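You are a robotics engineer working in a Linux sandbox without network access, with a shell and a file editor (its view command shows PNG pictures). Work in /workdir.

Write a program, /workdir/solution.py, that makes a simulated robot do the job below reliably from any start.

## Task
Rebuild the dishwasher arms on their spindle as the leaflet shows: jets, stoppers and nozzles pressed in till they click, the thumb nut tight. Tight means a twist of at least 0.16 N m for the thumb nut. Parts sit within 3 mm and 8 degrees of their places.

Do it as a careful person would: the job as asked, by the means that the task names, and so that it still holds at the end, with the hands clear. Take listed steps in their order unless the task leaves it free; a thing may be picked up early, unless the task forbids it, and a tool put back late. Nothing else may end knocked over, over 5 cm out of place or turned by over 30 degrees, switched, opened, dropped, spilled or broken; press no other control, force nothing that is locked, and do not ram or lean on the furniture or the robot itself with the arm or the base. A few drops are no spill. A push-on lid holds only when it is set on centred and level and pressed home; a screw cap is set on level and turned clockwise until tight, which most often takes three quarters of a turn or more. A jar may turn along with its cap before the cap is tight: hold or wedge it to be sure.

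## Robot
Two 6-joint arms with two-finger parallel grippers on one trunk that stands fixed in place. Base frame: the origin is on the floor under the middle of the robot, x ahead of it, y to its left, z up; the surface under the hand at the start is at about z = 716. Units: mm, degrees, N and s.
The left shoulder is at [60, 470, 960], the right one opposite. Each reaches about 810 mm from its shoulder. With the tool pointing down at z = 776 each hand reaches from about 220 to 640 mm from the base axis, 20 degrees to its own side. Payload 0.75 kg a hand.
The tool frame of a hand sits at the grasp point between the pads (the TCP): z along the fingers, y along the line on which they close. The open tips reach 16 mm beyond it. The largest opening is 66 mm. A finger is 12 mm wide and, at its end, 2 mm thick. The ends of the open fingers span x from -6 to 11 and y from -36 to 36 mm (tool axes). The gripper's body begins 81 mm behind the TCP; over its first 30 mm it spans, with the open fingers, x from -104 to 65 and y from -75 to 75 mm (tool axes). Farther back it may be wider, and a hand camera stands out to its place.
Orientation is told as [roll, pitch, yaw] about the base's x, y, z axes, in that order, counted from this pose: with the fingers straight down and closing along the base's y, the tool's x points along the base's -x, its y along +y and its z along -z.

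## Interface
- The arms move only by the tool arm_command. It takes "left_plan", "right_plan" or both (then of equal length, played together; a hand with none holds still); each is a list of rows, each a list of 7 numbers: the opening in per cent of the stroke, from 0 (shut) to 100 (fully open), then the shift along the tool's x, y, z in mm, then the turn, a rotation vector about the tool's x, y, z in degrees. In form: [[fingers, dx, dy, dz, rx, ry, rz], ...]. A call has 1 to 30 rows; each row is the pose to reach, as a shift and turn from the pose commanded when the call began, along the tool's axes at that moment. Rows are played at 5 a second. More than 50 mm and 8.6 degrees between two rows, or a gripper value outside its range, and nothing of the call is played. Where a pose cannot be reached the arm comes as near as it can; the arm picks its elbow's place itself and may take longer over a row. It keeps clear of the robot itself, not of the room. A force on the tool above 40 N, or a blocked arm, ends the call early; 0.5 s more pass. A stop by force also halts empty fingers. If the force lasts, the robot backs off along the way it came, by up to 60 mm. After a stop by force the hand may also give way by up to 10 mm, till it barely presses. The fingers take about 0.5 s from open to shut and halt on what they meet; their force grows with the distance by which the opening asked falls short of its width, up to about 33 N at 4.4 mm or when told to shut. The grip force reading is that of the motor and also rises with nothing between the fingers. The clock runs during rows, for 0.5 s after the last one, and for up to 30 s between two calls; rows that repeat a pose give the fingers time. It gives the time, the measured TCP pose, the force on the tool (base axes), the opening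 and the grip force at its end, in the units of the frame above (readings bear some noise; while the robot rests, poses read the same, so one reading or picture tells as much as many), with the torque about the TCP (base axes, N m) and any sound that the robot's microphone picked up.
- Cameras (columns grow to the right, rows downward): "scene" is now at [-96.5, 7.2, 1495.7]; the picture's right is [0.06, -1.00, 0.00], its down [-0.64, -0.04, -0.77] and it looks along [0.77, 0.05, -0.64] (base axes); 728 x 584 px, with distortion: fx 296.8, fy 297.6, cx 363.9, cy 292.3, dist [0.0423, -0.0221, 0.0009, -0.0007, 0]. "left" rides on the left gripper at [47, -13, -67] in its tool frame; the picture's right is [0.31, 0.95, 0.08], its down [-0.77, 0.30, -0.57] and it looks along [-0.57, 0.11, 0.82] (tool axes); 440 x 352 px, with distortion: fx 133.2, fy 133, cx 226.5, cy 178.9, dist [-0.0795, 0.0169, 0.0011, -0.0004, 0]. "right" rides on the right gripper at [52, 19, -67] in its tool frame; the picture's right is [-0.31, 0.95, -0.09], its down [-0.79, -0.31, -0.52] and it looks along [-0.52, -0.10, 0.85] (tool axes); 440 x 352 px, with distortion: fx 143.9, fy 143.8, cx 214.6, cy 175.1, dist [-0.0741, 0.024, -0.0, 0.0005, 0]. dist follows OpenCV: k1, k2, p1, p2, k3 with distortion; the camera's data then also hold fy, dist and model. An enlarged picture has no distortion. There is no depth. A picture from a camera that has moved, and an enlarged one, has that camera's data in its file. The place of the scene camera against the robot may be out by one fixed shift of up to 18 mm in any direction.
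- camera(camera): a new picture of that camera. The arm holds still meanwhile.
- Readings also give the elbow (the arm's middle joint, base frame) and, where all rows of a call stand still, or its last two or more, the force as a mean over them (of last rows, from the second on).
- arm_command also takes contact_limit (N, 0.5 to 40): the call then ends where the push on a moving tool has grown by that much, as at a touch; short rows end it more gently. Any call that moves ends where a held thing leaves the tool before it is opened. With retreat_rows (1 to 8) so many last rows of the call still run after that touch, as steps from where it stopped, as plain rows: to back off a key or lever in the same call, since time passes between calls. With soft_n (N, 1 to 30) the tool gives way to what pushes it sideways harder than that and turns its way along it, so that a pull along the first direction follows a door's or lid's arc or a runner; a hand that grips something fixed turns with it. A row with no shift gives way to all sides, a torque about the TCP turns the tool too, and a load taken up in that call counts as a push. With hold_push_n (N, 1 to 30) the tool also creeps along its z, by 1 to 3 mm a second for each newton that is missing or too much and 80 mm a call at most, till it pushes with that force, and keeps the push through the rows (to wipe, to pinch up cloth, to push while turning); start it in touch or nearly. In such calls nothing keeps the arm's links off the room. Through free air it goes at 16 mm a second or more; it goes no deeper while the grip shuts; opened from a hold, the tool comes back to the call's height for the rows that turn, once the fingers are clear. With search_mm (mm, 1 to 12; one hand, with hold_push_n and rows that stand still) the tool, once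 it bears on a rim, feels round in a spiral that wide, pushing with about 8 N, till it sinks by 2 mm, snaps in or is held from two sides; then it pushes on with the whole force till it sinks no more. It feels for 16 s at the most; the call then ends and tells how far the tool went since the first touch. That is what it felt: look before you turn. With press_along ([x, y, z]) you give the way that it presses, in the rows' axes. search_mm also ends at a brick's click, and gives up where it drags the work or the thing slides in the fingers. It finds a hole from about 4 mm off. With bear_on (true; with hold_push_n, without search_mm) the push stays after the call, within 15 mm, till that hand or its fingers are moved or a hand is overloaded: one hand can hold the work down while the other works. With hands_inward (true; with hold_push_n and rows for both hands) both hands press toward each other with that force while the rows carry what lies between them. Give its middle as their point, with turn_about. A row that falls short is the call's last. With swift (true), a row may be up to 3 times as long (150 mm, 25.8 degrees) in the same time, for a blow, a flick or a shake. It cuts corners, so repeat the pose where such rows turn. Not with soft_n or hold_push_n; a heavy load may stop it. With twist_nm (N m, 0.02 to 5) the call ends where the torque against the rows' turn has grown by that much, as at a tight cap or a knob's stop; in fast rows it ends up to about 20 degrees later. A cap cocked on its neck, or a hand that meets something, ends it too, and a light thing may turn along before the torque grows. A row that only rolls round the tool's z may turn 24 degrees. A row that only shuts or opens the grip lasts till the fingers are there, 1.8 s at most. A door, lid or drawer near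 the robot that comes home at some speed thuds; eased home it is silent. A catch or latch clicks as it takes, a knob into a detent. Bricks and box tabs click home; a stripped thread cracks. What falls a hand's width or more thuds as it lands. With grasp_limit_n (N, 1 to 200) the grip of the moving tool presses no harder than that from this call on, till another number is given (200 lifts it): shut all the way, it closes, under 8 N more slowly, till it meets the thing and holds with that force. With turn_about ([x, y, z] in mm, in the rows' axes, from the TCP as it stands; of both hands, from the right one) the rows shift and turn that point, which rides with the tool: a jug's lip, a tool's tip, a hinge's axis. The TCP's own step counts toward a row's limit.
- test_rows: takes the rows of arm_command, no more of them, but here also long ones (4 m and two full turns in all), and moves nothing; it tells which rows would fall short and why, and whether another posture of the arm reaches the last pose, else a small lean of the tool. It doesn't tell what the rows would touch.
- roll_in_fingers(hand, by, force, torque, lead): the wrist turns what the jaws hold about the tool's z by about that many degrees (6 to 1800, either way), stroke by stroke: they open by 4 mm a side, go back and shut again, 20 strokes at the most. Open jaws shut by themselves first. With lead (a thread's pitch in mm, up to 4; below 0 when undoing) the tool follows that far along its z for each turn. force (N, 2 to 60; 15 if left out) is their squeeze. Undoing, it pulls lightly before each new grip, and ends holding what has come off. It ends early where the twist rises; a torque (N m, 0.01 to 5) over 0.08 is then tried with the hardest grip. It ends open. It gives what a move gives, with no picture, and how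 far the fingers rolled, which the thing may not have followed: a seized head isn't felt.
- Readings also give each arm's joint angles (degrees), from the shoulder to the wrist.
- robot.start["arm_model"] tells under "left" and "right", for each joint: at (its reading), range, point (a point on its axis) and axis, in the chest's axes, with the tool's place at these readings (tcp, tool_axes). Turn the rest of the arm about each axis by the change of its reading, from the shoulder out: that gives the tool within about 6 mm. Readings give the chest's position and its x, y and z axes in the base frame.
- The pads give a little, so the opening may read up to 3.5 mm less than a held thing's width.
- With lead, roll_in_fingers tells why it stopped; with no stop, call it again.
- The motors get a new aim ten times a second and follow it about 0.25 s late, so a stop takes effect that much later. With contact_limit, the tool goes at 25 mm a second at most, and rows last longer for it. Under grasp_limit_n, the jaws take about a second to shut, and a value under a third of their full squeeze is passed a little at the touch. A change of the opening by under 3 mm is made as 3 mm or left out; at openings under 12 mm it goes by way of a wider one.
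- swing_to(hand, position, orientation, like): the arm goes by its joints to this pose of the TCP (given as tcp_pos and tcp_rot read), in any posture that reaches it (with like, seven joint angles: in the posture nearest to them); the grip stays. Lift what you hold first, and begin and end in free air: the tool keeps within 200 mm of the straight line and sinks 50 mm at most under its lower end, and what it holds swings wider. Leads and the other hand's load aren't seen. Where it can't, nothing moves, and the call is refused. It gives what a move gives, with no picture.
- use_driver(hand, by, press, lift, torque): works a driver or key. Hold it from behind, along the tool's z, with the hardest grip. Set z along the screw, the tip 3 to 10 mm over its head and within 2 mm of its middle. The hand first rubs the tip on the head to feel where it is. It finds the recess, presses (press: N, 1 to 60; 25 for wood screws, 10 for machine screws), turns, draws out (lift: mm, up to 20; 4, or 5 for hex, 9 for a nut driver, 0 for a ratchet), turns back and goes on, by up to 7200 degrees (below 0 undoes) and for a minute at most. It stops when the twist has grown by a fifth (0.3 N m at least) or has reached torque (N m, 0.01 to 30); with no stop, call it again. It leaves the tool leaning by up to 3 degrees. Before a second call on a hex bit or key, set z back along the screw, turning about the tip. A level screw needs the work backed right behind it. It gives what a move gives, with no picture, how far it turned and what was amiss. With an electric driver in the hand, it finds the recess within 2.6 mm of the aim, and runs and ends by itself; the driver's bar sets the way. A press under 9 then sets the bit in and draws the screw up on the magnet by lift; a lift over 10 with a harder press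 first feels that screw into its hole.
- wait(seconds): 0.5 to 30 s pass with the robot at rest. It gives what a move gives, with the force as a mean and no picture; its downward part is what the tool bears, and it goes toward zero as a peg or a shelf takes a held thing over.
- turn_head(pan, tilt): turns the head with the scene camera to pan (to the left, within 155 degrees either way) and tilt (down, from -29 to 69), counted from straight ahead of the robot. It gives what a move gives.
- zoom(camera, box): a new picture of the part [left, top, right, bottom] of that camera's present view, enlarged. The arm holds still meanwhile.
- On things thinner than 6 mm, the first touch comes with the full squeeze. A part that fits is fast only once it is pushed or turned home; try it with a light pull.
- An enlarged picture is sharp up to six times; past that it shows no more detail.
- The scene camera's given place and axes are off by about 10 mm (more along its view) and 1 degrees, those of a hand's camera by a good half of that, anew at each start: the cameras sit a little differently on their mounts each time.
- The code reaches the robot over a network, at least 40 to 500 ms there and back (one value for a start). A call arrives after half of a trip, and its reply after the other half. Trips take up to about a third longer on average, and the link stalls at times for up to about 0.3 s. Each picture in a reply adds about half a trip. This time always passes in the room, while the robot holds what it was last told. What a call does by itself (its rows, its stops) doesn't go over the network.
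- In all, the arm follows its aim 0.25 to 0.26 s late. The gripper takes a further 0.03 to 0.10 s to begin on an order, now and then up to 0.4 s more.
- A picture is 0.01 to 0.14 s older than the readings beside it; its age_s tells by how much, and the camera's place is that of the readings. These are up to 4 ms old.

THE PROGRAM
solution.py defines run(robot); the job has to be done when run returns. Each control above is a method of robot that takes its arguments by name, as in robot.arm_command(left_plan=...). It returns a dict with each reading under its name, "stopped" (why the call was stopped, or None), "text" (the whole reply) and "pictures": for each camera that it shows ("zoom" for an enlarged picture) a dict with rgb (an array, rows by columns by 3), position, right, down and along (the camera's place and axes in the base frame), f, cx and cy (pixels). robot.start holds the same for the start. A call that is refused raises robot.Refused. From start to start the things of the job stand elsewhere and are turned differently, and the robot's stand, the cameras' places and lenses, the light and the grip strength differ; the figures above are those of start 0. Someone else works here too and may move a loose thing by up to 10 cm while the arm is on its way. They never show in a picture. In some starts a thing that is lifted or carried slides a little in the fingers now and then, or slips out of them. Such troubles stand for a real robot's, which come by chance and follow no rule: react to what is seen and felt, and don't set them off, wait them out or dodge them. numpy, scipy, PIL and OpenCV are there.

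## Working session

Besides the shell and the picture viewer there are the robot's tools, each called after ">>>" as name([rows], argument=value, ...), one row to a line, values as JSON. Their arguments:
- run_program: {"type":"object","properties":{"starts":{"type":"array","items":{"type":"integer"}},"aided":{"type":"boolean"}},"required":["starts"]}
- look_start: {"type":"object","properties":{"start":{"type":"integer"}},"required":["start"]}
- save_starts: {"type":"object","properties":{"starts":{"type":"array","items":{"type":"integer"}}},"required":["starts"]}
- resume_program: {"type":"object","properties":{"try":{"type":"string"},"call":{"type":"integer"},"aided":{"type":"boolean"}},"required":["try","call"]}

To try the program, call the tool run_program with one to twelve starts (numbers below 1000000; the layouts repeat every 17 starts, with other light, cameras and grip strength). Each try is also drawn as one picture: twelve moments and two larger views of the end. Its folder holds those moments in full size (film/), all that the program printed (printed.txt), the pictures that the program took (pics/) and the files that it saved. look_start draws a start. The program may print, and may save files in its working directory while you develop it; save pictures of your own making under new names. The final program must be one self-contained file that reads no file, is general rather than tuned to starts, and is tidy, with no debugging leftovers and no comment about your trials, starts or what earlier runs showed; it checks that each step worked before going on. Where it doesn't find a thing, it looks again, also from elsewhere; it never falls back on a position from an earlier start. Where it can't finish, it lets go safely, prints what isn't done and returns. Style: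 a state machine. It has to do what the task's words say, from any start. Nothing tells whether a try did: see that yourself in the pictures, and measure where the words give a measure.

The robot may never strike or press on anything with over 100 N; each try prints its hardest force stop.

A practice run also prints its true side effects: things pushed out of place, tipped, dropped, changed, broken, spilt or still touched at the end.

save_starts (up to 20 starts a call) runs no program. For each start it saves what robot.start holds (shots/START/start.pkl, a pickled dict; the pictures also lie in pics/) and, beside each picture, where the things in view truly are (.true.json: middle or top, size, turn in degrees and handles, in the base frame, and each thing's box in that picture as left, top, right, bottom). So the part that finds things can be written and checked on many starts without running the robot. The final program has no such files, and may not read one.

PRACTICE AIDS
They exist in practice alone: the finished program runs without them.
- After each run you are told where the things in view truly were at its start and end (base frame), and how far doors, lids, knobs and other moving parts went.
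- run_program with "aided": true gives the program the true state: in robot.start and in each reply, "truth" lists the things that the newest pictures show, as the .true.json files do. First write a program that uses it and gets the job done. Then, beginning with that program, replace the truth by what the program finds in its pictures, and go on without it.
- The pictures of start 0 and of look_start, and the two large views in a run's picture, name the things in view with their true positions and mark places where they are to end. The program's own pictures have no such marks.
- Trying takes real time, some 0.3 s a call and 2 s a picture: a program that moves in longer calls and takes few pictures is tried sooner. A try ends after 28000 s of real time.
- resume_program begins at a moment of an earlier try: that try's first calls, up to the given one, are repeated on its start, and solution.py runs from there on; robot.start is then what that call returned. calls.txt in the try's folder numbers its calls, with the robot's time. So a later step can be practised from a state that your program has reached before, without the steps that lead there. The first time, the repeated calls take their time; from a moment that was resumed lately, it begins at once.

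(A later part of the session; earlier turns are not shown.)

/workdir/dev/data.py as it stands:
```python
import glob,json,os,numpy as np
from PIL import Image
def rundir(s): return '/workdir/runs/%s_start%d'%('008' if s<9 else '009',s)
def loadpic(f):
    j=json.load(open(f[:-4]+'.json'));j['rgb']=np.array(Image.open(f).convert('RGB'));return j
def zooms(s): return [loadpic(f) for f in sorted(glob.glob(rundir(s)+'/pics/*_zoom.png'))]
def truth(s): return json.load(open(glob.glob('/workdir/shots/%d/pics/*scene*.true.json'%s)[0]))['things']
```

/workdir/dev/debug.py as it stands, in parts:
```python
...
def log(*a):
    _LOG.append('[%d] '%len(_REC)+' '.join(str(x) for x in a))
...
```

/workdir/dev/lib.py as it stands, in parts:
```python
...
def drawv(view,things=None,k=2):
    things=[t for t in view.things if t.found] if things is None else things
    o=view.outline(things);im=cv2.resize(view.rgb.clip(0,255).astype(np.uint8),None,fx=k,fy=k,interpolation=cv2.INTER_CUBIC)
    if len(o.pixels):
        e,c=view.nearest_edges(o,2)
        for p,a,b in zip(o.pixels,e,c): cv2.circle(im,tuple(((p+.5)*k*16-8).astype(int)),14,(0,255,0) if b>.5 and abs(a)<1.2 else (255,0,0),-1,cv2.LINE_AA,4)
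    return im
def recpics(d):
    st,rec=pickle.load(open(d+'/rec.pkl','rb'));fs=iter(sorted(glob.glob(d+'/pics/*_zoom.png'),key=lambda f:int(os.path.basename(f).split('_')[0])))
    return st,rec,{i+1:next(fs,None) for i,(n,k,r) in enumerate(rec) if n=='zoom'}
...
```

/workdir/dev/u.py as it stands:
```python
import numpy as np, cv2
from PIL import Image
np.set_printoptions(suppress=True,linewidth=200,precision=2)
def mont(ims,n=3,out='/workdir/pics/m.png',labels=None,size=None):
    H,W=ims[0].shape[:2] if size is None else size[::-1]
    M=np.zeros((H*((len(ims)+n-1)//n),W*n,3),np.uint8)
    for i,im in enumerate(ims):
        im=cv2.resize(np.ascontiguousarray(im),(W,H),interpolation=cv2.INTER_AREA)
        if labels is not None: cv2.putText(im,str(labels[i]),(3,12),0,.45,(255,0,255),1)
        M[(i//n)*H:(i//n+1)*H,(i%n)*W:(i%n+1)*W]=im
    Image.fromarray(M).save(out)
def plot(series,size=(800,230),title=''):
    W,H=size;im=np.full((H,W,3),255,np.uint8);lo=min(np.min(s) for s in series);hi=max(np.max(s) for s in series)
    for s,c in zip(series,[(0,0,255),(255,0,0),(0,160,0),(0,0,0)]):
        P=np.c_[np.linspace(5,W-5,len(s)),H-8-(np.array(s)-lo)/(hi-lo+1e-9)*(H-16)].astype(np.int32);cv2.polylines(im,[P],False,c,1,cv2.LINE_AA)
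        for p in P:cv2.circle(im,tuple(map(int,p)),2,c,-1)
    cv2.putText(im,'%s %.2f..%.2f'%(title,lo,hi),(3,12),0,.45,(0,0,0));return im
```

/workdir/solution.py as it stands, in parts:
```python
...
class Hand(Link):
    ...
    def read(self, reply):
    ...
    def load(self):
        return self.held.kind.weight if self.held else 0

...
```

>>> run_program(starts=[0,1,3,5,13,16,2,4,6,8], aided=true)

```text
start 0: the program ran to its end; ended at 1414 s after 1484 calls; force stops 2, the hardest at 40 N; side effects: none; picture: runs/047_start0/film.png
truly, at the start (base frame, mm): thrust washer middle [644.0, 125.0, 719.0], turned -57.0 degrees; wash arm middle [578.0, -95.0, 729.0], turned -99.0 degrees; spacer bush middle [511.0, 129.0, 724.0], turned -75.0 degrees; rinse arm middle [655.0, -119.0, 726.0], turned -96.0 degrees; wash jet middle [449.0, -437.0, 733.0], turned -52.0 degrees; wash jet middle [468.0, -397.0, 733.0], turned 75.0 degrees; wash jet middle [409.0, -418.0, 733.0], turned 62.0 degrees; wash jet middle [432.0, 196.0, 733.0], turned -122.0 degrees; wash jet middle [459.0, 139.0, 733.0], turned -38.0 degrees; wash jet middle [474.0, 181.0, 733.0], turned -157.0 degrees; clean-out stopper middle [375.0, 170.0, 733.0], turned 126.0 degrees; clean-out stopper middle [389.0, 211.0, 733.0], turned -65.0 degrees; rinse nozzle middle [368.0, -398.0, 733.0], turned 20.0 degrees; rinse nozzle middle [387.0, -359.0, 733.0], turned -50.0 degrees; rinse nozzle middle [417.0, 155.0, 733.0], turned -90.0 degrees; rinse nozzle middle [427.0, -378.0, 733.0], turned -61.0 degrees
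truly, at the end (base frame, mm): thrust washer middle [497.0, -120.0, 754.0], turned -162.0 degrees; wash arm middle [497.0, -120.0, 770.0], turned -106.0 degrees; spacer bush middle [497.0, -120.0, 791.0], turned -176.0 degrees; rinse arm middle [497.0, -120.0, 809.0], turned -113.0 degrees; wash jet middle [459.0, -249.0, 778.0], turned -57.0 degrees; wash jet middle [481.0, -173.0, 778.0], turned 103.0 degrees; wash jet middle [470.0, -211.0, 778.0], turned 77.0 degrees; wash jet middle [535.0, 10.0, 778.0], turned 164.0 degrees; wash jet middle [513.0, -67.0, 778.0], turned -88.0 degrees; wash jet middle [524.0, -29.0, 778.0], turned 152.0 degrees; clean-out stopper middle [448.0, -287.0, 778.0], turned 39.0 degrees; clean-out stopper middle [546.0, 47.0, 778.0], turned -106.0 degrees; rinse nozzle middle [442.0, -249.0, 815.0], turned 6.0 degrees; rinse nozzle middle [447.0, -252.0, 837.0], turned -47.0 degrees; rinse nozzle middle [548.0, -211.0, 723.0], turned -77.0 degrees; rinse nozzle middle [615.0, -273.0, 727.0], turned -26.0 degrees
Not done: 4 x nozzle not fitted, 1 x thumb nut not fitted, a rack is not back in its place. Last trouble: no nozzle is in sight.

start 1: the program ran to its end; ended at 1559 s after 1468 calls; force stops 3, the hardest at 41 N; side effects: none; picture: runs/047_start1/film.png
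truly, at the start (base frame, mm): thrust washer middle [511.0, 231.0, 723.0], turned -70.0 degrees; wash arm middle [538.0, -88.0, 733.0], turned -73.0 degrees; spacer bush middle [569.0, 195.0, 728.0], turned -101.0 degrees; rinse arm middle [612.0, -88.0, 730.0], turned -84.0 degrees; wash jet middle [317.0, 130.0, 737.0], turned -48.0 degrees; wash jet middle [336.0, -385.0, 737.0], turned 130.0 degrees; wash jet middle [346.0, 164.0, 737.0], turned -126.0 degrees; wash jet middle [352.0, -426.0, 737.0], turned -171.0 degrees; wash jet middle [375.0, 198.0, 737.0], turned 43.0 degrees; wash jet middle [409.0, 170.0, 737.0], turned -74.0 degrees; clean-out stopper middle [419.0, -352.0, 737.0], turned -22.0 degrees; clean-out stopper middle [435.0, -392.0, 737.0], turned 76.0 degrees; rinse nozzle middle [351.0, 101.0, 737.0], turned 58.0 degrees; rinse nozzle middle [380.0, 136.0, 737.0], turned 24.0 degrees; rinse nozzle middle [377.0, -368.0, 737.0], turned -78.0 degrees; rinse nozzle middle [394.0, -409.0, 737.0], turned -51.0 degrees
truly, at the end (base frame, mm): thrust washer middle [468.0, -94.0, 758.0], turned -125.0 degrees; wash arm middle [468.0, -95.0, 774.0], turned -90.0 degrees; spacer bush middle [468.0, -95.0, 795.0], turned 152.0 degrees; rinse arm middle [468.0, -94.0, 813.0], turned -70.0 degrees; wash jet middle [469.0, -150.0, 782.0], turned -70.0 degrees; wash jet middle [469.0, -230.0, 782.0], turned -142.0 degrees; wash jet middle [468.0, -40.0, 782.0], turned -155.0 degrees; wash jet middle [469.0, -190.0, 782.0], turned -63.0 degrees; wash jet middle [467.0, 40.0, 782.0], turned 33.0 degrees; wash jet middle [468.0, 0.0, 782.0], turned -95.0 degrees; clean-out stopper middle [469.0, -269.0, 782.0], turned 93.0 degrees; clean-out stopper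 middle [467.0, 79.0, 782.0], turned -157.0 degrees; rinse nozzle middle [492.0, -193.0, 731.0], turned -20.0 degrees; rinse nozzle middle [327.0, -105.0, 744.0], turned -63.0 degrees; rinse nozzle middle [515.0, -226.0, 821.0], turned 84.0 degrees; thumb nut middle [614.0, -313.0, 729.0], turned -106.0 degrees
Not done: 3 x nozzle not fitted, 1 x thumb nut not fitted, a rack is not back in its place. Last trouble: no nozzle is in sight.

start 3: the program ran to its end; ended at 414 s after 341 calls; force stops 0; side effects: none; picture: runs/047_start3/film.png
truly, at the start (base frame, mm): thrust washer middle [454.0, 146.0, 721.0], turned -95.0 degrees; wash arm middle [485.0, -97.0, 731.0], turned -98.0 degrees; spacer bush middle [498.0, 132.0, 726.0], turned -100.0 degrees; rinse arm middle [564.0, -71.0, 728.0], turned -87.0 degrees; wash jet middle [391.0, -395.0, 736.0], turned 18.0 degrees; wash jet middle [329.0, -387.0, 735.0], turned -37.0 degrees; wash jet middle [365.0, -360.0, 735.0], turned 51.0 degrees; wash jet middle [253.0, 200.0, 735.0], turned -162.0 degrees; wash jet middle [343.0, 201.0, 735.0], turned -170.0 degrees; wash jet middle [344.0, 157.0, 735.0], turned 165.0 degrees; clean-out stopper middle [401.0, -333.0, 735.0], turned -142.0 degrees; clean-out stopper middle [427.0, -369.0, 735.0], turned -79.0 degrees; rinse nozzle middle [299.0, 156.0, 735.0], turned -39.0 degrees; rinse nozzle middle [298.0, 200.0, 735.0], turned -145.0 degrees; rinse nozzle middle [355.0, -422.0, 735.0], turned -76.0 degrees; rinse nozzle middle [254.0, 156.0, 735.0], turned 106.0 degrees
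truly, at the end (base frame, mm): thrust washer middle [407.0, -97.0, 756.0], turned -144.0 degrees; wash arm middle [408.0, -97.0, 772.0], turned 92.0 degrees; spacer bush middle [498.0, 132.0, 726.0], turned -100.0 degrees; rinse arm middle [564.0, -71.0, 728.0], turned -87.0 degrees; wash jet middle [391.0, -395.0, 736.0], turned 18.0 degrees; wash jet middle [329.0, -387.0, 735.0], turned -37.0 degrees; wash jet middle [365.0, -360.0, 735.0], turned 51.0 degrees; wash jet middle [253.0, 200.0, 735.0], turned -162.0 degrees; wash jet middle [343.0, 201.0, 735.0], turned -170.0 degrees; wash jet middle [344.0, 157.0, 735.0], turned 165.0 degrees; clean-out stopper middle [401.0, -333.0, 735.0], turned -142.0 degrees; clean-out stopper middle [427.0, -369.0, 735.0], turned -79.0 degrees; rinse nozzle middle [299.0, 156.0, 735.0], turned -39.0 degrees; rinse nozzle middle [298.0, 200.0, 735.0], turned -145.0 degrees; rinse nozzle middle [355.0, -422.0, 735.0], turned -76.0 degrees; rinse nozzle middle [254.0, 156.0, 735.0], turned 106.0 degrees
Not done: 1 x wash arm not fitted, 6 x jet not fitted, 2 x stopper not fitted, 1 x spacer bush not fitted, 1 x rinse arm not fitted, 4 x nozzle not fitted, 1 x thumb nut not fitted. Last trouble: no wash arm is in sight.

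start 5: the program ran to its end; ended at 1807 s after 1824 calls; force stops 1, the hardest at 40 N; side effects: none; picture: runs/047_start5/film.png
truly, at the start (base frame, mm): thrust washer middle [601.0, 76.0, 725.0], turned -73.0 degrees; wash arm middle [614.0, -158.0, 735.0], turned -86.0 degrees; spacer bush middle [580.0, -470.0, 730.0], turned -95.0 degrees; rinse arm middle [550.0, -150.0, 732.0], turned -83.0 degrees; wash jet middle [294.0, -455.0, 739.0], turned 38.0 degrees; wash jet middle [382.0, -438.0, 739.0], turned -3.0 degrees; wash jet middle [338.0, -447.0, 739.0], turned -111.0 degrees; wash jet middle [391.0, -481.0, 739.0], turned 2.0 degrees; wash jet middle [348.0, 38.0, 740.0], turned 108.0 degrees; wash jet middle [370.0, 76.0, 739.0], turned 134.0 degrees; clean-out stopper middle [448.0, 30.0, 739.0], turned -2.0 degrees; clean-out stopper middle [425.0, -7.0, 739.0], turned 12.0 degrees; rinse nozzle middle [346.0, -490.0, 739.0], turned 42.0 degrees; rinse nozzle middle [386.0, 16.0, 739.0], turned 109.0 degrees; rinse nozzle middle [409.0, 53.0, 739.0], turned -161.0 degrees; rinse nozzle middle [302.0, -499.0, 739.0], turned -103.0 degrees
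truly, at the end (base frame, mm): thrust washer middle [466.0, -156.0, 760.0], turned -145.0 degrees; wash arm middle [466.0, -156.0, 776.0], turned -95.0 degrees; spacer bush middle [466.0, -156.0, 797.0], turned -63.0 degrees; rinse arm middle [466.0, -156.0, 815.0], turned -93.0 degrees; wash jet middle [458.0, -250.0, 784.0], turned 80.0 degrees; wash jet middle [471.0, -101.0, 784.0], turned 44.0 degrees; wash jet middle [461.0, -211.0, 784.0], turned -55.0 degrees; wash jet middle [454.0, -290.0, 784.0], turned 23.0 degrees; wash jet middle [478.0, -21.0, 784.0], turned -71.0 degrees; wash jet middle [474.0, -61.0, 784.0], turned -84.0 degrees; clean-out stopper middle [481.0, 18.0, 784.0], turned -155.0 degrees; clean-out stopper middle [451.0, -329.0, 784.0], turned 126.0 degrees; rinse nozzle middle [539.0, -215.0, 730.0], turned 99.0 degrees; rinse nozzle middle [300.0, 64.0, 733.0], turned -42.0 degrees; rinse nozzle middle [389.0, 44.0, 730.0], turned -59.0 degrees; rinse nozzle middle [459.0, -296.0, 823.0], turned -68.0 degrees
Not done: 3 x nozzle not fitted, 1 x thumb nut not fitted, a rack is not back in its place. Last trouble: the nozzle sits askew in the fingers.

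start 13: the program ran to its end; ended at 2538 s after 1623 calls; force stops 0; side effects: arm jet3 is still touched; picture: runs/047_start13/film.png
truly, at the start (base frame, mm): thrust washer middle [635.0, 89.0, 730.0], turned -109.0 degrees; wash arm middle [555.0, -173.0, 740.0], turned -84.0 degrees; spacer bush middle [496.0, -478.0, 735.0], turned -111.0 degrees; rinse arm middle [626.0, -174.0, 737.0], turned -80.0 degrees; wash jet middle [463.0, 78.0, 744.0], turned -47.0 degrees; wash jet middle [367.0, -330.0, 745.0], turned -148.0 degrees; wash jet middle [407.0, 107.0, 744.0], turned 89.0 degrees; wash jet middle [420.0, 65.0, 744.0], turned 163.0 degrees; wash jet middle [311.0, -360.0, 744.0], turned 149.0 degrees; wash jet middle [324.0, -318.0, 744.0], turned 90.0 degrees; clean-out stopper middle [410.0, -343.0, 744.0], turned 57.0 degrees; clean-out stopper middle [398.0, -385.0, 744.0], turned -157.0 degrees; rinse nozzle middle [355.0, -373.0, 744.0], turned -84.0 degrees; rinse nozzle middle [450.0, 120.0, 744.0], turned 122.0 degrees; rinse nozzle middle [364.0, 94.0, 744.0], turned 169.0 degrees; rinse nozzle middle [377.0, 52.0, 744.0], turned -87.0 degrees
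truly, at the end (base frame, mm): thrust washer middle [482.0, -162.0, 765.0], turned 99.0 degrees; wash arm middle [482.0, -162.0, 781.0], turned -175.0 degrees; spacer bush middle [496.0, -478.0, 735.0], turned -111.0 degrees; rinse arm middle [626.0, -174.0, 737.0], turned -80.0 degrees; wash jet middle [577.0, -154.0, 789.0], turned -177.0 degrees; wash jet middle [428.0, -167.0, 789.0], turned -95.0 degrees; wash jet middle [305.0, -471.0, 1016.0], turned 33.0 degrees; wash jet middle [537.0, -157.0, 789.0], turned 54.0 degrees; wash jet middle [388.0, -170.0, 789.0], turned -131.0 degrees; wash jet middle [348.0, -174.0, 789.0], turned 109.0 degrees; clean-out stopper middle [313.0, -78.0, 744.0], turned -163.0 degrees; clean-out stopper middle [357.0, -65.0, 754.0], turned -13.0 degrees; rinse nozzle middle [340.0, -76.0, 751.0], turned -132.0 degrees; rinse nozzle middle [447.0, 123.0, 744.0], turned 123.0 degrees; rinse nozzle middle [361.0, 95.0, 744.0], turned 169.0 degrees; rinse nozzle middle [375.0, 53.0, 744.0], turned -87.0 degrees
Not done: 1 x jet not fitted, 2 x stopper not fitted, 1 x spacer bush not fitted, 1 x rinse arm not fitted, 4 x nozzle not fitted, 1 x thumb nut not fitted, a rack is not back in its place. Last trouble: the wash arm is not where it should be.

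start 16: the program ran to its end; ended at 1380 s after 1452 calls; force stops 0; side effects: none; picture: runs/047_start16/film.png
truly, at the start (base frame, mm): thrust washer middle [630.0, 163.0, 729.0], turned -107.0 degrees; wash arm middle [556.0, -108.0, 739.0], turned -87.0 degrees; spacer bush middle [522.0, 267.0, 734.0], turned -75.0 degrees; rinse arm middle [607.0, -57.0, 736.0], turned -89.0 degrees; wash jet middle [360.0, 196.0, 743.0], turned 104.0 degrees; wash jet middle [390.0, -333.0, 743.0], turned 129.0 degrees; wash jet middle [364.0, -390.0, 743.0], turned 3.0 degrees; wash jet middle [343.0, 156.0, 743.0], turned -109.0 degrees; wash jet middle [443.0, 162.0, 743.0], turned 9.0 degrees; wash jet middle [406.0, -374.0, 743.0], turned 95.0 degrees; clean-out stopper middle [432.0, -317.0, 743.0], turned -134.0 degrees; clean-out stopper middle [448.0, -358.0, 743.0], turned -44.0 degrees; rinse nozzle middle [348.0, -349.0, 743.0], turned 106.0 degrees; rinse nozzle middle [402.0, 179.0, 743.0], turned -152.0 degrees; rinse nozzle middle [385.0, 138.0, 743.0], turned -132.0 degrees; rinse nozzle middle [426.0, 121.0, 743.0], turned -32.0 degrees
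truly, at the end (base frame, mm): thrust washer middle [476.0, -102.0, 764.0], turned 141.0 degrees; wash arm middle [476.0, -103.0, 780.0], turned -84.0 degrees; spacer bush middle [476.0, -103.0, 801.0], turned -128.0 degrees; rinse arm middle [476.0, -103.0, 819.0], turned -83.0 degrees; wash jet middle [463.0, 32.0, 788.0], turned 101.0 degrees; wash jet middle [485.0, -197.0, 788.0], turned -130.0 degrees; wash jet middle [489.0, -237.0, 788.0], turned 100.0 degrees; wash jet middle [470.0, -48.0, 788.0], turned -146.0 degrees; wash jet middle [467.0, -8.0, 788.0], turned -3.0 degrees; wash jet middle [481.0, -157.0, 788.0], turned -93.0 degrees; clean-out stopper middle [493.0, -276.0, 788.0], turned -19.0 degrees; clean-out stopper middle [459.0, 71.0, 788.0], turned 61.0 degrees; rinse nozzle middle [588.0, -248.0, 737.0], turned -55.0 degrees; rinse nozzle middle [466.0, -29.0, 827.0], turned -175.0 degrees; rinse nozzle middle [484.0, -177.0, 827.0], turned -159.0 degrees; rinse nozzle middle [492.0, -242.0, 827.0], turned -80.0 degrees
Not done: 1 x nozzle not fitted, 1 x thumb nut not fitted, a rack is not back in its place. Last trouble: no nozzle is in sight.

start 2: the program ran to its end; ended at 340 s after 268 calls; force stops 0; side effects: none; picture: runs/047_start2/film.png
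truly, at the start (base frame, mm): thrust washer middle [486.0, 51.0, 723.0], turned -82.0 degrees; wash arm middle [608.0, -208.0, 733.0], turned -92.0 degrees; spacer bush middle [647.0, 81.0, 728.0], turned -67.0 degrees; rinse arm middle [545.0, -173.0, 730.0], turned -96.0 degrees; wash jet middle [344.0, 121.0, 737.0], turned 115.0 degrees; wash jet middle [361.0, 81.0, 737.0], turned -139.0 degrees; wash jet middle [386.0, 139.0, 737.0], turned -62.0 degrees; wash jet middle [403.0, 98.0, 737.0], turned 23.0 degrees; wash jet middle [427.0, 156.0, 737.0], turned 4.0 degrees; wash jet middle [363.0, -438.0, 737.0], turned -83.0 degrees; clean-out stopper middle [393.0, -404.0, 737.0], turned -67.0 degrees; clean-out stopper middle [426.0, -433.0, 737.0], turned -170.0 degrees; rinse nozzle middle [444.0, 115.0, 737.0], turned -142.0 degrees; rinse nozzle middle [367.0, -501.0, 737.0], turned -173.0 degrees; rinse nozzle middle [334.0, -472.0, 737.0], turned 155.0 degrees; rinse nozzle middle [396.0, -467.0, 737.0], turned 88.0 degrees
truly, at the end (base frame, mm): thrust washer middle [487.0, -20.0, 723.0], turned 171.0 degrees; wash arm middle [608.0, -208.0, 733.0], turned -92.0 degrees; spacer bush middle [632.0, 38.0, 728.0], turned -68.0 degrees; rinse arm middle [545.0, -173.0, 730.0], turned -96.0 degrees; wash jet middle [338.0, 124.0, 737.0], turned 118.0 degrees; wash jet middle [357.0, 84.0, 737.0], turned -136.0 degrees; wash jet middle [413.0, -96.0, 731.0], turned 117.0 degrees; wash jet middle [397.0, 104.0, 737.0], turned 27.0 degrees; wash jet middle [516.0, -46.0, 729.0], turned -125.0 degrees; wash jet middle [352.0, -438.0, 737.0], turned -86.0 degrees; clean-out stopper middle [436.0, -281.0, 731.0], turned -49.0 degrees; clean-out stopper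 middle [465.0, -408.0, 732.0], turned -149.0 degrees; rinse nozzle middle [350.0, 36.0, 728.0], turned -159.0 degrees; rinse nozzle middle [355.0, -501.0, 737.0], turned -173.0 degrees; rinse nozzle middle [236.0, -402.0, 728.0], turned 89.0 degrees; rinse nozzle middle [397.0, -294.0, 731.0], turned -165.0 degrees

start 4: the program ran to its end; ended at 336 s after 276 calls; force stops 0; side effects: tap cap was pushed out of place; picture: runs/047_start4/film.png
truly, at the start (base frame, mm): thrust washer middle [538.0, 94.0, 719.0], turned -45.0 degrees; wash arm middle [547.0, -131.0, 729.0], turned -99.0 degrees; spacer bush middle [606.0, -435.0, 724.0], turned -110.0 degrees; rinse arm middle [606.0, -173.0, 726.0], turned -90.0 degrees; wash jet middle [377.0, 208.0, 733.0], turned 19.0 degrees; wash jet middle [463.0, 157.0, 733.0], turned 154.0 degrees; wash jet middle [422.0, 204.0, 733.0], turned -2.0 degrees; wash jet middle [418.0, 161.0, 733.0], turned -38.0 degrees; wash jet middle [467.0, 201.0, 733.0], turned -10.0 degrees; wash jet middle [440.0, -425.0, 733.0], turned -88.0 degrees; clean-out stopper middle [484.0, -433.0, 733.0], turned -84.0 degrees; clean-out stopper middle [477.0, -476.0, 733.0], turned 140.0 degrees; rinse nozzle middle [396.0, -418.0, 733.0], turned 116.0 degrees; rinse nozzle middle [388.0, -461.0, 733.0], turned 104.0 degrees; rinse nozzle middle [374.0, 164.0, 733.0], turned -43.0 degrees; rinse nozzle middle [433.0, -469.0, 733.0], turned -46.0 degrees
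truly, at the end (base frame, mm): thrust washer middle [534.0, 0.0, 719.0], turned -42.0 degrees; wash arm middle [547.0, -132.0, 729.0], turned -99.0 degrees; spacer bush middle [567.0, -279.0, 728.0], turned -28.0 degrees; rinse arm middle [606.0, -173.0, 726.0], turned -90.0 degrees; wash jet middle [343.0, -89.0, 727.0], turned -6.0 degrees; wash jet middle [458.0, 160.0, 733.0], turned 154.0 degrees; wash jet middle [500.0, -67.0, 725.0], turned -95.0 degrees; wash jet middle [413.0, 163.0, 733.0], turned -37.0 degrees; wash jet middle [461.0, 203.0, 733.0], turned -10.0 degrees; wash jet middle [430.0, -424.0, 733.0], turned -84.0 degrees; clean-out stopper middle [584.0, -120.0, 727.0], turned 51.0 degrees; clean-out stopper middle [465.0, -369.0, 727.0], turned -85.0 degrees; rinse nozzle middle [483.0, -253.0, 723.0], turned 53.0 degrees; rinse nozzle middle [425.0, -290.0, 727.0], turned 166.0 degrees; rinse nozzle middle [437.0, 50.0, 727.0], turned 140.0 degrees; rinse nozzle middle [423.0, -468.0, 733.0], turned -46.0 degrees

start 6: the program ran to its end; ended at 442 s after 269 calls; force stops 0; side effects: none; picture: runs/047_start6/film.png
truly, at the start (base frame, mm): thrust washer middle [578.0, 67.0, 719.0], turned -78.0 degrees; wash arm middle [558.0, -159.0, 729.0], turned -97.0 degrees; spacer bush middle [576.0, 162.0, 724.0], turned -103.0 degrees; rinse arm middle [622.0, -165.0, 726.0], turned -92.0 degrees; wash jet middle [456.0, -482.0, 733.0], turned -44.0 degrees; wash jet middle [441.0, 67.0, 733.0], turned 58.0 degrees; wash jet middle [395.0, -467.0, 733.0], turned -11.0 degrees; wash jet middle [423.0, 107.0, 733.0], turned 128.0 degrees; wash jet middle [506.0, 143.0, 733.0], turned -11.0 degrees; wash jet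 middle [523.0, 103.0, 733.0], turned 15.0 degrees; clean-out stopper middle [473.0, -421.0, 733.0], turned -99.0 degrees; clean-out stopper middle [495.0, -459.0, 733.0], turned -68.0 degrees; rinse nozzle middle [434.0, -444.0, 733.0], turned 64.0 degrees; rinse nozzle middle [417.0, -505.0, 733.0], turned -24.0 degrees; rinse nozzle middle [482.0, 85.0, 733.0], turned -4.0 degrees; rinse nozzle middle [465.0, 125.0, 733.0], turned 57.0 degrees
truly, at the end (base frame, mm): thrust washer middle [566.0, 36.0, 732.0], turned -47.0 degrees; wash arm middle [558.0, -159.0, 729.0], turned -97.0 degrees; spacer bush middle [696.0, 167.0, 728.0], turned -172.0 degrees; rinse arm middle [622.0, -165.0, 726.0], turned -92.0 degrees; wash jet middle [449.0, -482.0, 733.0], turned -42.0 degrees; wash jet middle [435.0, 70.0, 733.0], turned 59.0 degrees; wash jet middle [387.0, -469.0, 733.0], turned -13.0 degrees; wash jet middle [391.0, 48.0, 725.0], turned 54.0 degrees; wash jet middle [523.0, -138.0, 725.0], turned -79.0 degrees; wash jet middle [517.0, 106.0, 733.0], turned 16.0 degrees; clean-out stopper middle [513.0, -190.0, 727.0], turned -43.0 degrees; clean-out stopper middle [422.0, -346.0, 727.0], turned -121.0 degrees; rinse nozzle middle [403.0, -398.0, 727.0], turned 111.0 degrees; rinse nozzle middle [411.0, -506.0, 733.0], turned -22.0 degrees; rinse nozzle middle [542.0, -39.0, 724.0], turned -154.0 degrees; rinse nozzle middle [446.0, -88.0, 724.0], turned 16.0 degrees

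start 8: the program ran to its end; ended at 323 s after 265 calls; force stops 0; side effects: none; picture: runs/047_start8/film.png
truly, at the start (base frame, mm): thrust washer middle [505.0, 86.0, 729.0], turned -58.0 degrees; wash arm middle [560.0, -131.0, 739.0], turned -89.0 degrees; spacer bush middle [599.0, -393.0, 734.0], turned -67.0 degrees; rinse arm middle [618.0, -163.0, 736.0], turned -95.0 degrees; wash jet middle [364.0, 161.0, 743.0], turned -26.0 degrees; wash jet middle [440.0, -420.0, 743.0], turned 57.0 degrees; wash jet middle [301.0, 159.0, 743.0], turned 62.0 degrees; wash jet middle [481.0, -403.0, 743.0], turned -135.0 degrees; wash jet middle [506.0, -345.0, 743.0], turned 57.0 degrees; wash jet middle [333.0, 129.0, 743.0], turned 118.0 degrees; clean-out stopper middle [364.0, 224.0, 743.0], turned -102.0 degrees; clean-out stopper middle [396.0, 193.0, 743.0], turned -50.0 degrees; rinse nozzle middle [464.0, -362.0, 743.0], turned 23.0 degrees; rinse nozzle middle [333.0, 192.0, 743.0], turned -117.0 degrees; rinse nozzle middle [523.0, -386.0, 743.0], turned 172.0 degrees; rinse nozzle middle [423.0, -380.0, 743.0], turned 35.0 degrees
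truly, at the end (base frame, mm): thrust washer middle [519.0, 16.0, 743.0], turned 75.0 degrees; wash arm middle [560.0, -131.0, 739.0], turned -89.0 degrees; spacer bush middle [578.0, -354.0, 734.0], turned -67.0 degrees; rinse arm middle [618.0, -163.0, 736.0], turned -95.0 degrees; wash jet middle [359.0, 166.0, 743.0], turned -26.0 degrees; wash jet middle [431.0, -424.0, 743.0], turned 58.0 degrees; wash jet middle [296.0, 161.0, 743.0], turned 64.0 degrees; wash jet middle [455.0, -262.0, 735.0], turned -101.0 degrees; wash jet middle [536.0, -284.0, 737.0], turned 157.0 degrees; wash jet middle [329.0, 132.0, 743.0], turned 124.0 degrees; clean-out stopper middle [492.0, -25.0, 737.0], turned -180.0 degrees; clean-out stopper middle [460.0, 60.0, 737.0], turned -47.0 degrees; rinse nozzle middle [420.0, -265.0, 737.0], turned -171.0 degrees; rinse nozzle middle [366.0, 58.0, 733.0], turned -174.0 degrees; rinse nozzle middle [513.0, -388.0, 743.0], turned 173.0 degrees; rinse nozzle middle [440.0, -291.0, 733.0], turned 94.0 degrees
```

```bash
cd /workdir; for s in 0 1 3 5 13 16; do W=110 dev/sm 047_start$s/ 'TROUBLE\|Error\|pressed\|drawn' | sed 's/pressed/P/;s/TROUBLE the/T/;s/ is not where it should be/ lost/' | tr '\n' '|' | cut -c1-1500; echo; done; grep -h "seam" runs/047*/log.txt | sed 's/.*seam//' | tr '\n' ' '
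```

```text
calls.txt|film|film.png|log.txt|pics|printed.txt|rec.pkl|snap.pkl|solution.py|

calls.txt|film|film.png|log.txt|pics|printed.txt|rec.pkl|snap.pkl|solution.py|

calls.txt|film|film.png|log.txt|pics|printed.txt|rec.pkl|snap.pkl|solution.py|

calls.txt|film|film.png|log.txt|pics|printed.txt|rec.pkl|snap.pkl|solution.py|

calls.txt|film|film.png|log.txt|pics|printed.txt|rec.pkl|snap.pkl|solution.py|

calls.txt|film|film.png|log.txt|pics|printed.txt|rec.pkl|snap.pkl|solution.py|

 [580.79 292.36] 30  [ 560.04 -365.54] 21  [546.06 293.25] 28  [ 641.2  -310.84] 19  [595.65  89.95] 65  [564.8 179.1] 62  [ 589.17 -370.8 ] 49  [547.16 349.01] 75  [583.37 163.94] 54  [ 504.41 -502.01] 48  [ 520.39 -406.89] 20  [512.83 340.61] 45  [601.07 181.29] 66  [701.06 176.17] 78  [453.85 133.78] 70  [591.38 242.9 ] 74  [550.36 187.02] 38  [ 564.79 -426.48] 24  [574.02 289.08] 53  [593.37 197.63] 47 grep: /workdir/runs/047_start0/calls.txt/log.txt: Not a directory
grep: /workdir/runs/047_start0/film/log.txt: No such file or directory
grep: /workdir/runs/047_start0/film.png/log.txt: Not a directory
grep: /workdir/runs/047_start0/log.txt/log.txt: Not a directory
grep: /workdir/runs/047_start0/pics/log.txt: No such file or directory
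grep: /workdir/runs/047_start0/printed.txt/log.txt: Not a directory
grep: /workdir/runs/047_start0/rec.pkl/log.txt: Not a directory
grep: /workdir/runs/047_start0/snap.pkl/log.txt: Not a directory
grep: /workdir/runs/047_start0/solution.py/log.txt: Not a directory
grep: /workdir/runs/047_start1/calls.txt/log.txt: Not a directory
grep: /workdir/runs/047_start1/film/log.txt: No such file or directory
grep: /workdir/runs/047_start1/film.png/log.txt: Not a directory
grep: /workdir/runs/047_start1/log.txt/log.txt: Not a directory
grep: /workdir/runs/047_start1/pics/log.txt: No such file or directory
grep: /workdir/runs/047_start1/printed.txt/log.txt: Not a directory
grep: /workdir/runs/047_start1/rec.pkl/log.txt: Not a directory
grep: /workdir/runs/047_start1/snap.pkl/log.txt: Not a directory
grep: /workdir/runs/047_start1/solution.py/log.txt: Not a directory
grep: /workdir/runs/047_start3/calls.txt/log.txt: Not a directory
grep: /workdir/runs/047_start3/film/log.txt: No such file or directory
grep: /workdir/runs/047_start3/film.png/log.txt: Not a directory
grep: /workdir/runs/047_start3/log.txt/log.txt: Not a directory
grep: /workdir/runs/047_start3/pics/log.txt: No such file or directory
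grep: /workdir/runs/047_start3/printed.txt/log.txt: Not a directory
grep: /workdir/runs/047_start3/rec.pkl/log.txt: Not a directory
grep: /workdir/runs/047_start3/snap.pkl/log.txt: Not a directory
grep: /workdir/runs/047_start3/solution.py/log.txt: Not a directory
grep: /workdir/runs/047_start5/calls.txt/log.txt: Not a directory
grep: /workdir/runs/047_start5/film/log.txt: No such file or directory
grep: /workdir/runs/047_start5/film.png/log.txt: Not a directory
grep: /workdir/runs/047_start5/log.txt/log.txt: Not a directory
grep: /workdir/runs/047_start5/pics/log.txt: No such file or directory
grep: /workdir/runs/047_start5/printed.txt/log.txt: Not a directory
grep: /workdir/runs/047_start5/rec.pkl/log.txt: Not a directory
grep: /workdir/runs/047_start5/snap.pkl/log.txt: Not a directory
grep: /workdir/runs/047_start5/solution.py/log.txt: Not a directory
grep: /workdir/runs/047_start13/calls.txt/log.txt: Not a directory
grep: /workdir/runs/047_start13/film/log.txt: No such file or directory
grep: /workdir/runs/047_start13/film.png/log.txt: Not a directory
grep: /workdir/runs/047_start13/log.txt/log.txt: Not a directory
grep: /workdir/runs/047_start13/pics/log.txt: No such file or directory
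grep: /workdir/runs/047_start13/printed.txt/log.txt: Not a directory
grep: /workdir/runs/047_start13/rec.pkl/log.txt: Not a directory
grep: /workdir/runs/047_start13/snap.pkl/log.txt: Not a directory
grep: /workdir/runs/047_start13/solution.py/log.txt: Not a directory
grep: /workdir/runs/047_start16/calls.txt/log.txt: Not a directory
grep: /workdir/runs/047_start16/film/log.txt: No such file or directory
grep: /workdir/runs/047_start16/film.png/log.txt: Not a directory
grep: /workdir/runs/047_start16/log.txt/log.txt: Not a directory
grep: /workdir/runs/047_start16/pics/log.txt: No such file or directory
grep: /workdir/runs/047_start16/printed.txt/log.txt: Not a directory
grep: /workdir/runs/047_start16/rec.pkl/log.txt: Not a directory
grep: /workdir/runs/047_start16/snap.pkl/log.txt: Not a directory
grep: /workdir/runs/047_start16/solution.py/log.txt: Not a directory
```

```bash
cd /workdir && cat > dev/ov <<'P'
#!/bin/bash
# ov RUN...: one-paragraph overview
for d in "$@"; do echo -n "$d: "; grep "${P:-TROUBLE\|Error\|pressed\|drawn\|twirl\|skew\|rack back\|REFUSED}" /workdir/runs/$d/log.txt | sed 's/  */ /g;s/\. / /g;s/\[ /[/g;s/\.0 / /g;s/RES //;s/\(\.[0-9][0-9]\)[0-9]*/\1/g;s/(the readings are.*//;s/; the commanded.*//;s/, / /g;s/pressed \([0-9]*\) \[[^]]*\]/P\1/;s/ snap//;s/TROUBLE the/T/;s/ is not where it should be/ lost/;s/arm stopped in row.*hand): the//;s/ on the tool passed its limit at 40 N//;s/^\[\([0-9]*\)\]/\1/' | cut -c1-${W:-70} | tr '\n' '|' | cut -c1-${L:-1100}; echo; done
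P
chmod +x dev/ov; dev/ov 047_start{0,1,3,5,13,16}
```

```text
047_start0: 147 T right  force |253 P16 1.3|304 P12 1.7|361 P16 1|496 drawn after 13|534 P20 1.3|589 drawn after 16|621 P12 1.1|677 drawn after 11|708 P20 0.6|772 P20 0.8|819 P16 -0.5|1053 T right  force |1056 T nozzle sits askew in the fingers|1167 P5 23.9 |1167 T nozzle does not click|1170 T nozzle sits askew in the fingers|1251 P5 21.8 |1251 T nozzle does not click|1364 P5 21.7 |1364 T nozzle does not click|1367 T nozzle sits askew in the fingers|1451 P5 16.8 |1451 T nozzle does not click|1454 T nozzle sits askew in the fingers|1469 TROUBLE no nozzle is in sight|1476 TROUBLE no nozzle is in sight|1483 TROUBLE no nozzle is in sight|

047_start1: 141 T right  force |356 drawn after 14|396 P24 0.5|422 drawn after 1|423 T right  force |498 drawn after 8|544 P16 0.4|648 P20 0.7|701 P12 1.6|758 P24 1.3|811 P12 0.9|903 P16 -2.1|957 P12 -0.3|1181 P20 -12.8|1284 T right  force on the tool passed its limit at 41 N |1287 T nozzle sits askew in the fingers|1401 P36 -33.1 |1401 T nozzle does not click|1404 T nozzle sits askew in the fingers|1418 TROUBLE no nozzle is in sight|1425 TROUBLE no nozzle is in sight|1432 TROUBLE no nozzle is in sight|1439 TROUBLE no nozzle is in sight|1446 TROUBLE no nozzle is in sight|1453 TROUBLE no nozzle is in sight|1460 TROUBLE no nozzle is in sight|1467 TROUBLE no nozzle is in sight|

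047_start3: 175 T wash arm is stuck on the spindle|207 T wash arm is stuck on the spindle|269 T wash arm is stuck on the spindle|272 T wash arm sits askew in the fingers|291 TROUBLE no wash arm is in sight|298 TROUBLE no wash arm is in sight|305 TROUBLE no wash arm is in sight|312 TROUBLE no wash arm is in sight|319 TROUBLE no wash arm is in sight|326 TROUBLE no wash arm is in sight|333 TROUBLE no wash arm is in sight|340 TROUBLE no wash arm is in sight|

047_start5: 158 T right  force |255 P16 0.1|318 P24 0.3|379 P16 0.2|424 P16 1.5|585 drawn after 18|661 P5 9.3 |661 T jet does not click|695 P16 0.6|745 drawn after 13|785 P12 -0|859 P36 -1.1 |859 T stopper does not click|913 P36 -1 |913 T stopper does not click|957 P36 -0.3 |957 T stopper does not click|1052 P16 -1.1|1103 P20 -0.9|1318 P24 -12.2|1387 P5 8.6 |1387 T nozzle does not click|1415 P5 9 |1415 T nozzle does not click|1441 P5 8.3 |1441 T nozzle does not click|1511 P5 8.6 |1511 T nozzle does not click|1541 P5 8.5 |1541 T nozzle does not click|1569 P5 9.5 |1569 T nozzle does not click|1595 T nozzle lost|1662 P5 9.4 |1662 T nozzle does not click|1696 P5 9.1 |1696 T nozzle does not click|1738 P5 9.1 |1738 T nozzle does not click|1813 P5 9.4 |1813 T nozzle does not click|1816 T nozzle sits askew in the fingers|

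047_start13: 172 T wash arm is stuck on the spindle|356 drawn after 15|390 P16 0.2|538 drawn after 58|566 P16 0.5|738 drawn after 50|782 P28 0.5|869 P12 1|955 P20 0.5|961 T right  arm was blocked|995 T wash arm lost|1003 T wash arm lost|1011 T wash arm lost|1053 T wash arm lost|1063 T wash arm lost|1073 T wash arm lost|1117 T wash arm lost|1127 T wash arm lost|1137 T wash arm lost|1180 T wash arm lost|1190 T wash arm lost|1200 T wash arm lost|1242 T wash arm lost|1252 T wash arm lost|1262 T wash arm lost|1305 T wash arm lost|1315 T wash arm lost|1325 T wash arm lost|1368 T wash arm lost|1378 T wash arm lost|1388 T wash arm lost|1431 T wash arm lost|1441 T wash arm lost|1451 T wash arm lost|1494 T wash arm lost|1504 T wash arm lost|1514 T wash arm lost|1557 T wash arm lost|1567 T wash arm lost|1577 T wash arm lost|1621 T wash arm lost|

047_start16: 319 drawn after 12|367 P12 0.4|420 drawn after 10|454 P24 0.8|504 drawn after 9|531 P12 0.3|615 P12 0.1|666 P16 1.1|722 P20 0.8|770 P16 -0.4|844 P8 0.1|966 T fingers did not get round the rinse arm|1089 P5 8.5 |1089 T nozzle does not click|1092 T nozzle sits askew in the fingers|1205 P32 -0.2|1306 P20 2.1|1367 P28 1.1|1371 TROUBLE no nozzle is in sight|1381 TROUBLE no nozzle is in sight|1388 TROUBLE no nozzle is in sight|1395 TROUBLE no nozzle is in sight|1402 TROUBLE no nozzle is in sight|1409 TROUBLE no nozzle is in sight|1416 TROUBLE no nozzle is in sight|1423 TROUBLE no nozzle is in sight|1430 TROUBLE no nozzle is in sight|1437 TROUBLE no nozzle is in sight|1444 TROUBLE no nozzle is in sight|1451 TROUBLE no nozzle is in sight|
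```

```bash
cd /workdir && W=150 dev/lg 047_start1 1140 1182 'arm_\|STATE'; cd dev; python3 replay.py 047_start1 1150 1158 1162 1166 1172 1180
```

```text
[1140] final [0.3 0.3 0.2]
[1143] see spin:93 rack:100 nozz:99 cam [0.1 -0.2 -0. 0.1 0.1 0.]
[1143] held [2.47 -0.74 28.75] [-0.02 0.03 -1.]
[1145] see rack:100 cam [0. 0.1 0.1 -0. -0. 0.]
[1145] clearance [-1.4 6.67 27.35] [0. -0. 1. -0.]
[1149] see spin:92 wash:99 rins:94 rack:100 thum:100 stop:100 nozz:120 cam [0.6 -0.6 -0.8 0.3 -0.1 -0.]
[1149] stage 42 [1.9 0.9 9.1]
[1151] see spin:99 wash:96 rins:97 rack:100 thum:100 stop:94 nozz:120 cam [0.1 -0.1 -0.1 0.1 0. 0.]
[1151] stage 28 [0. 1.1 1.6]
[1153] see spin:99 wash:95 rins:100 rack:100 thum:89 stop:89 nozz:120 cam [-0.2 -0.1 -0.1 -0. 0. 0.]
[1153] stage 17 [0.3 0.6 2.2]
[1155] see spin:97 wash:91 rins:99 rack:100 thum:93 stop:90 nozz:120 cam [0.1 -0.2 0.1 0. 0. -0.]
[1155] stage 9 [0.1 0.1 0.8]
[1157] see spin:99 wash:93 rins:94 rack:100 thum:100 stop:87 nozz:117 cam [0.2 0.1 0. -0. 0. 0.]
[1157] stage 3 [0.6 1. 0.4]
[1157] held [2.8 -0.16 28.49] [-0.03 0.01 -1.]
[1159] see spin:97 wash:92 rins:92 rack:100 thum:100 stop:89 nozz:117 cam [0.1 0.3 0.1 -0. 0. -0.]
[1159] centre 3.4 [-0.1 0.7 2.6]
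[1161] see spin:99 wash:93 rins:93 rack:100 thum:100 stop:90 nozz:117 cam [-0.2 -0.1 0. -0. 0. 0.]
[1161] centre 2.1 [-0.3 -0.1 2.]
[1163] see spin:98 wash:93 rins:92 rack:100 thum:100 stop:89 nozz:120 cam [0. 0.2 0. 0. -0. -0.]
[1163] centre 0.8 [-0.4 -0.2 1.1]
[1165] see spin:98 wash:93 rins:91 rack:100 thum:100 stop:91 nozz:117 cam [-0. 0. 0. 0. -0. 0.]
[1165] centre 0.8 [-0.4 -0.2 1.1]
[1167] see spin:98 wash:92 rins:87 rack:100 thum:100 stop:90 nozz:117 cam [-0. -0.1 -0.1 -0. 0. -0.]
[1167] centre 0.8 [-0.8 -0.2 0.]
[1169] see spin:98 wash:92 rins:59 rack:100 thum:100 stop:91 nozz:120 cam [-0. -0.1 0.1 0. 0.1 0.]
[1169] centre 0.8 [-0.9 -0.4 -1.]
[1171] see spin:98 wash:96 rins:41 rack:100 thum:100 stop:88 nozz:117 cam [0. -0.1 0.1 0. -0. 0.]
[1171] push 4 [0. -0.1 -3.4] [1.5 0.4 5.5] [-0. 0.3 5.2] [0. -0.] [-0.4 0.7]
[1173] see spin:96 wash:95 rins:66 rack:100 stop:90 nozz:120 cam [-0. 0.2 -0. 0. 0. -0.]
[1173] push 5 [0.1 -0.1 -4.1] [0. -0.9 5.] [1.6 4.9 0.5] [0.2 5.1] [-0.4 0.7]
[1175] see spin:95 wash:97 rins:70 rack:100 stop:90 nozz:115 cam [0.1 -0. -0. -0. 0. 0.]
[1175] push 8 [-0.2 0.1 -3.6] [1.9 0. 9.7] [1.2 4.1 -4.5] [0.7 10.] [-0.5 0.7]
[1177] see spin:92 wash:99 rins:22 rack:100 stop:91 nozz:120 cam [0.4 -0.1 0.7 -0. 0. 0.1]
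[1177] push 12 [0. -0.2 -3.3] [3.6 1.8 13.4] [1.5 4. -7.1] [0.8 10.] [-0.3 0.6]
[1179] see spin:98 wash:97 rins:20 rack:100 stop:91 nozz:115 cam [-0.3 0. 0.7 -0.1 -0.1 0.]
[1179] push 16 [0.7 -0.2 -2.7] [3.3 0.6 17.] [1.5 4. -9.3] [0.9 10.1] [-0.2 0.9]
[1181] see spin:92 wash:97 rins:15 rack:100 stop:91 nozz:120 cam [0.5 0.1 0.9 -0.1 -0.1 0.2]
[1181] push 20 [0.1 -0.1 -4.3] [6.3 3.6 20.1] [1. 3.6 -12.8] [1.1 10.1] [-0.3 1.]
[1181] RES pressed 20 [0.1 -0.1 -4.3] -12.8 snap
```

View /workdir/pics/m.png

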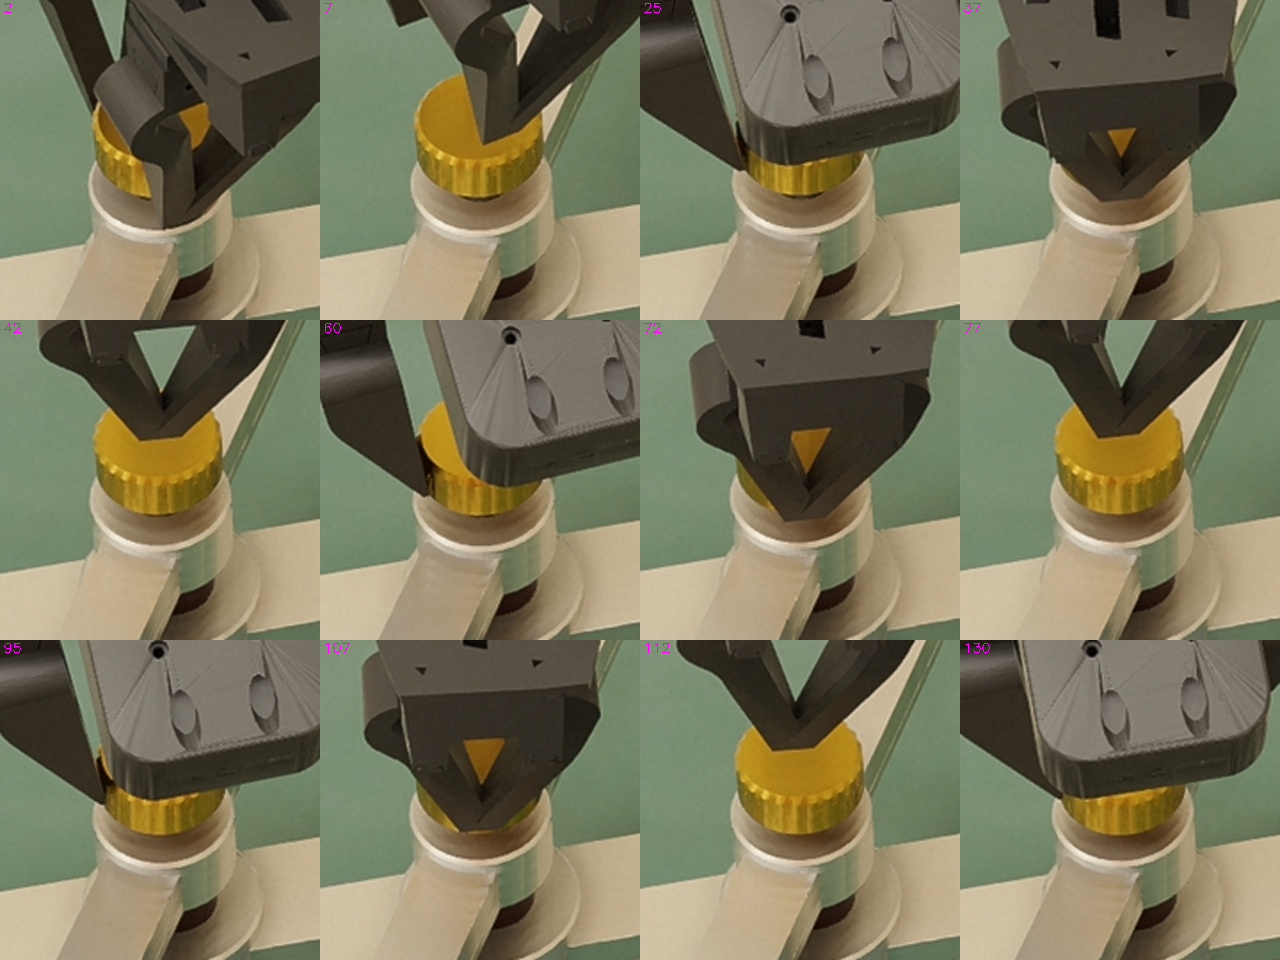

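```bash
cd /workdir/dev && cat lib.py | head -40; cat > rp.py <<'P'
# rp.py RUN calls...: replays from the last snapshot and draws those pictures with the belief
import os;os.environ['OPENBLAS_NUM_THREADS']='1'
import sys,pickle
from u import *
import lib
d='/workdir/runs/'+sys.argv[1];start,rec,files=lib.recpics(d);want=[min(i for i in files if i>=int(a)) for a in sys.argv[2:]]
snap=pickle.load(open(d+'/snap.pkl','rb'));n0=max(n for n in snap if n<min(want))
class End(BaseException):pass
class Mock:
    class Refused(Exception):pass
    i=n0
    def __getattr__(s,n):
        def f(**kw):
            if s.i>=len(rec) or s.i>=max(want):raise End()
            m,k,r=rec[s.i];s.i+=1
            if m!=n:print('diverged at',s.i,m,n);raise End()
            if isinstance(r,str):raise s.Refused(r)
            if n=='zoom':r['pictures']['zoom']['rgb']=np.array(Image.open(files[s.i]).convert('RGB'))
            return r
        return f
m=Mock();m.start=start;ims={}
def hook(view,sc):
    if m.i in want:ims[m.i]=lib.drawv(view)
G={'_HOOK':hook};exec(compile(open(os.environ.get('SOL',d+'/solution.py')).read(),'solution.py','exec'),G)
G['_Spy'](m);G['_REC']+=rec[:n0];job=G['_load'](snap[n0])
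try:G.get('_jobrun',G['Job'].run)(job)
except End:pass
open('/tmp/replay.txt','w').write('\n'.join(G['_LOG'])+'\n')
os.system('rm -f /workdir/pics/m.png')
if ims:n=len(ims);mont(list(ims.values()),min(n,3),labels=list(ims),size=(660,528) if n<3 else (440,352))
P
python3 rp.py 047_start1 1157 1165 1169 1171 1175 1181
```

```text
import glob,sys,pickle,time
sys.path.insert(0,'/workdir/dev')
from u import *
from data import *
for _f in sorted(glob.glob('/workdir/src/[a-y]_*.py')): exec(compile(open(_f).read(),_f,'exec'))
def drawv(view,things=None,k=2):
    things=[t for t in view.things if t.found] if things is None else things
    o=view.outline(things);im=cv2.resize(view.rgb.clip(0,255).astype(np.uint8),None,fx=k,fy=k,interpolation=cv2.INTER_CUBIC)
    if len(o.pixels):
        e,c=view.nearest_edges(o,2)
        for p,a,b in zip(o.pixels,e,c): cv2.circle(im,tuple(((p+.5)*k*16-8).astype(int)),14,(0,255,0) if b>.5 and abs(a)<1.2 else (255,0,0),-1,cv2.LINE_AA,4)
    return im
def recpics(d):
    st,rec=pickle.load(open(d+'/rec.pkl','rb'));fs=iter(sorted(glob.glob(d+'/pics/*_zoom.png'),key=lambda f:int(os.path.basename(f).split('_')[0])))
    return st,rec,{i+1:next(fs,None) for i,(n,k,r) in enumerate(rec) if n=='zoom'}
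def loadbench(s):
    import __main__
    b,chart=pickle.load(open('/tmp/bench%d.pkl'%s,'rb'));K={k.name:k for k in globals().values() if isinstance(k,Kind)}
    for t in b.things:t.kind=K[t.kind.name.replace('tray','rack')]
    b.fingers=[];b.hands=[];b.clutter=np.pad(b.clutter,((0,0),(30,0)));b.clutter[:,:65]=0
    b.robot=type('R',(),dict(start=pickle.load(open('/workdir/shots/%d/start.pkl'%s,'rb'))))
    tr={t['name']:np.array(t['centre']) for t in truth(s)};A=[];B=[]
    for t in(b.wash_arm,b.rinse_arm,b.small[0],b.small[1]):A.append(tr[t.kind.name][:2]);B.append(t.pose()[:2,3])
    A,B=np.array(A),np.array(B);a,c=(A-A.mean(0))@[1,1j],(B-B.mean(0))@[1,1j];R=turn(UP*np.angle((c*a.conj()).sum()))
    b.base.put(None,frame(np.r_[B.mean(0)-R[:2,:2]@A.mean(0),-truth(s)[0]['foot_top_z'][0]],R),spread())
    return b,Hand(b,'left'),Hand(b,'right')
```

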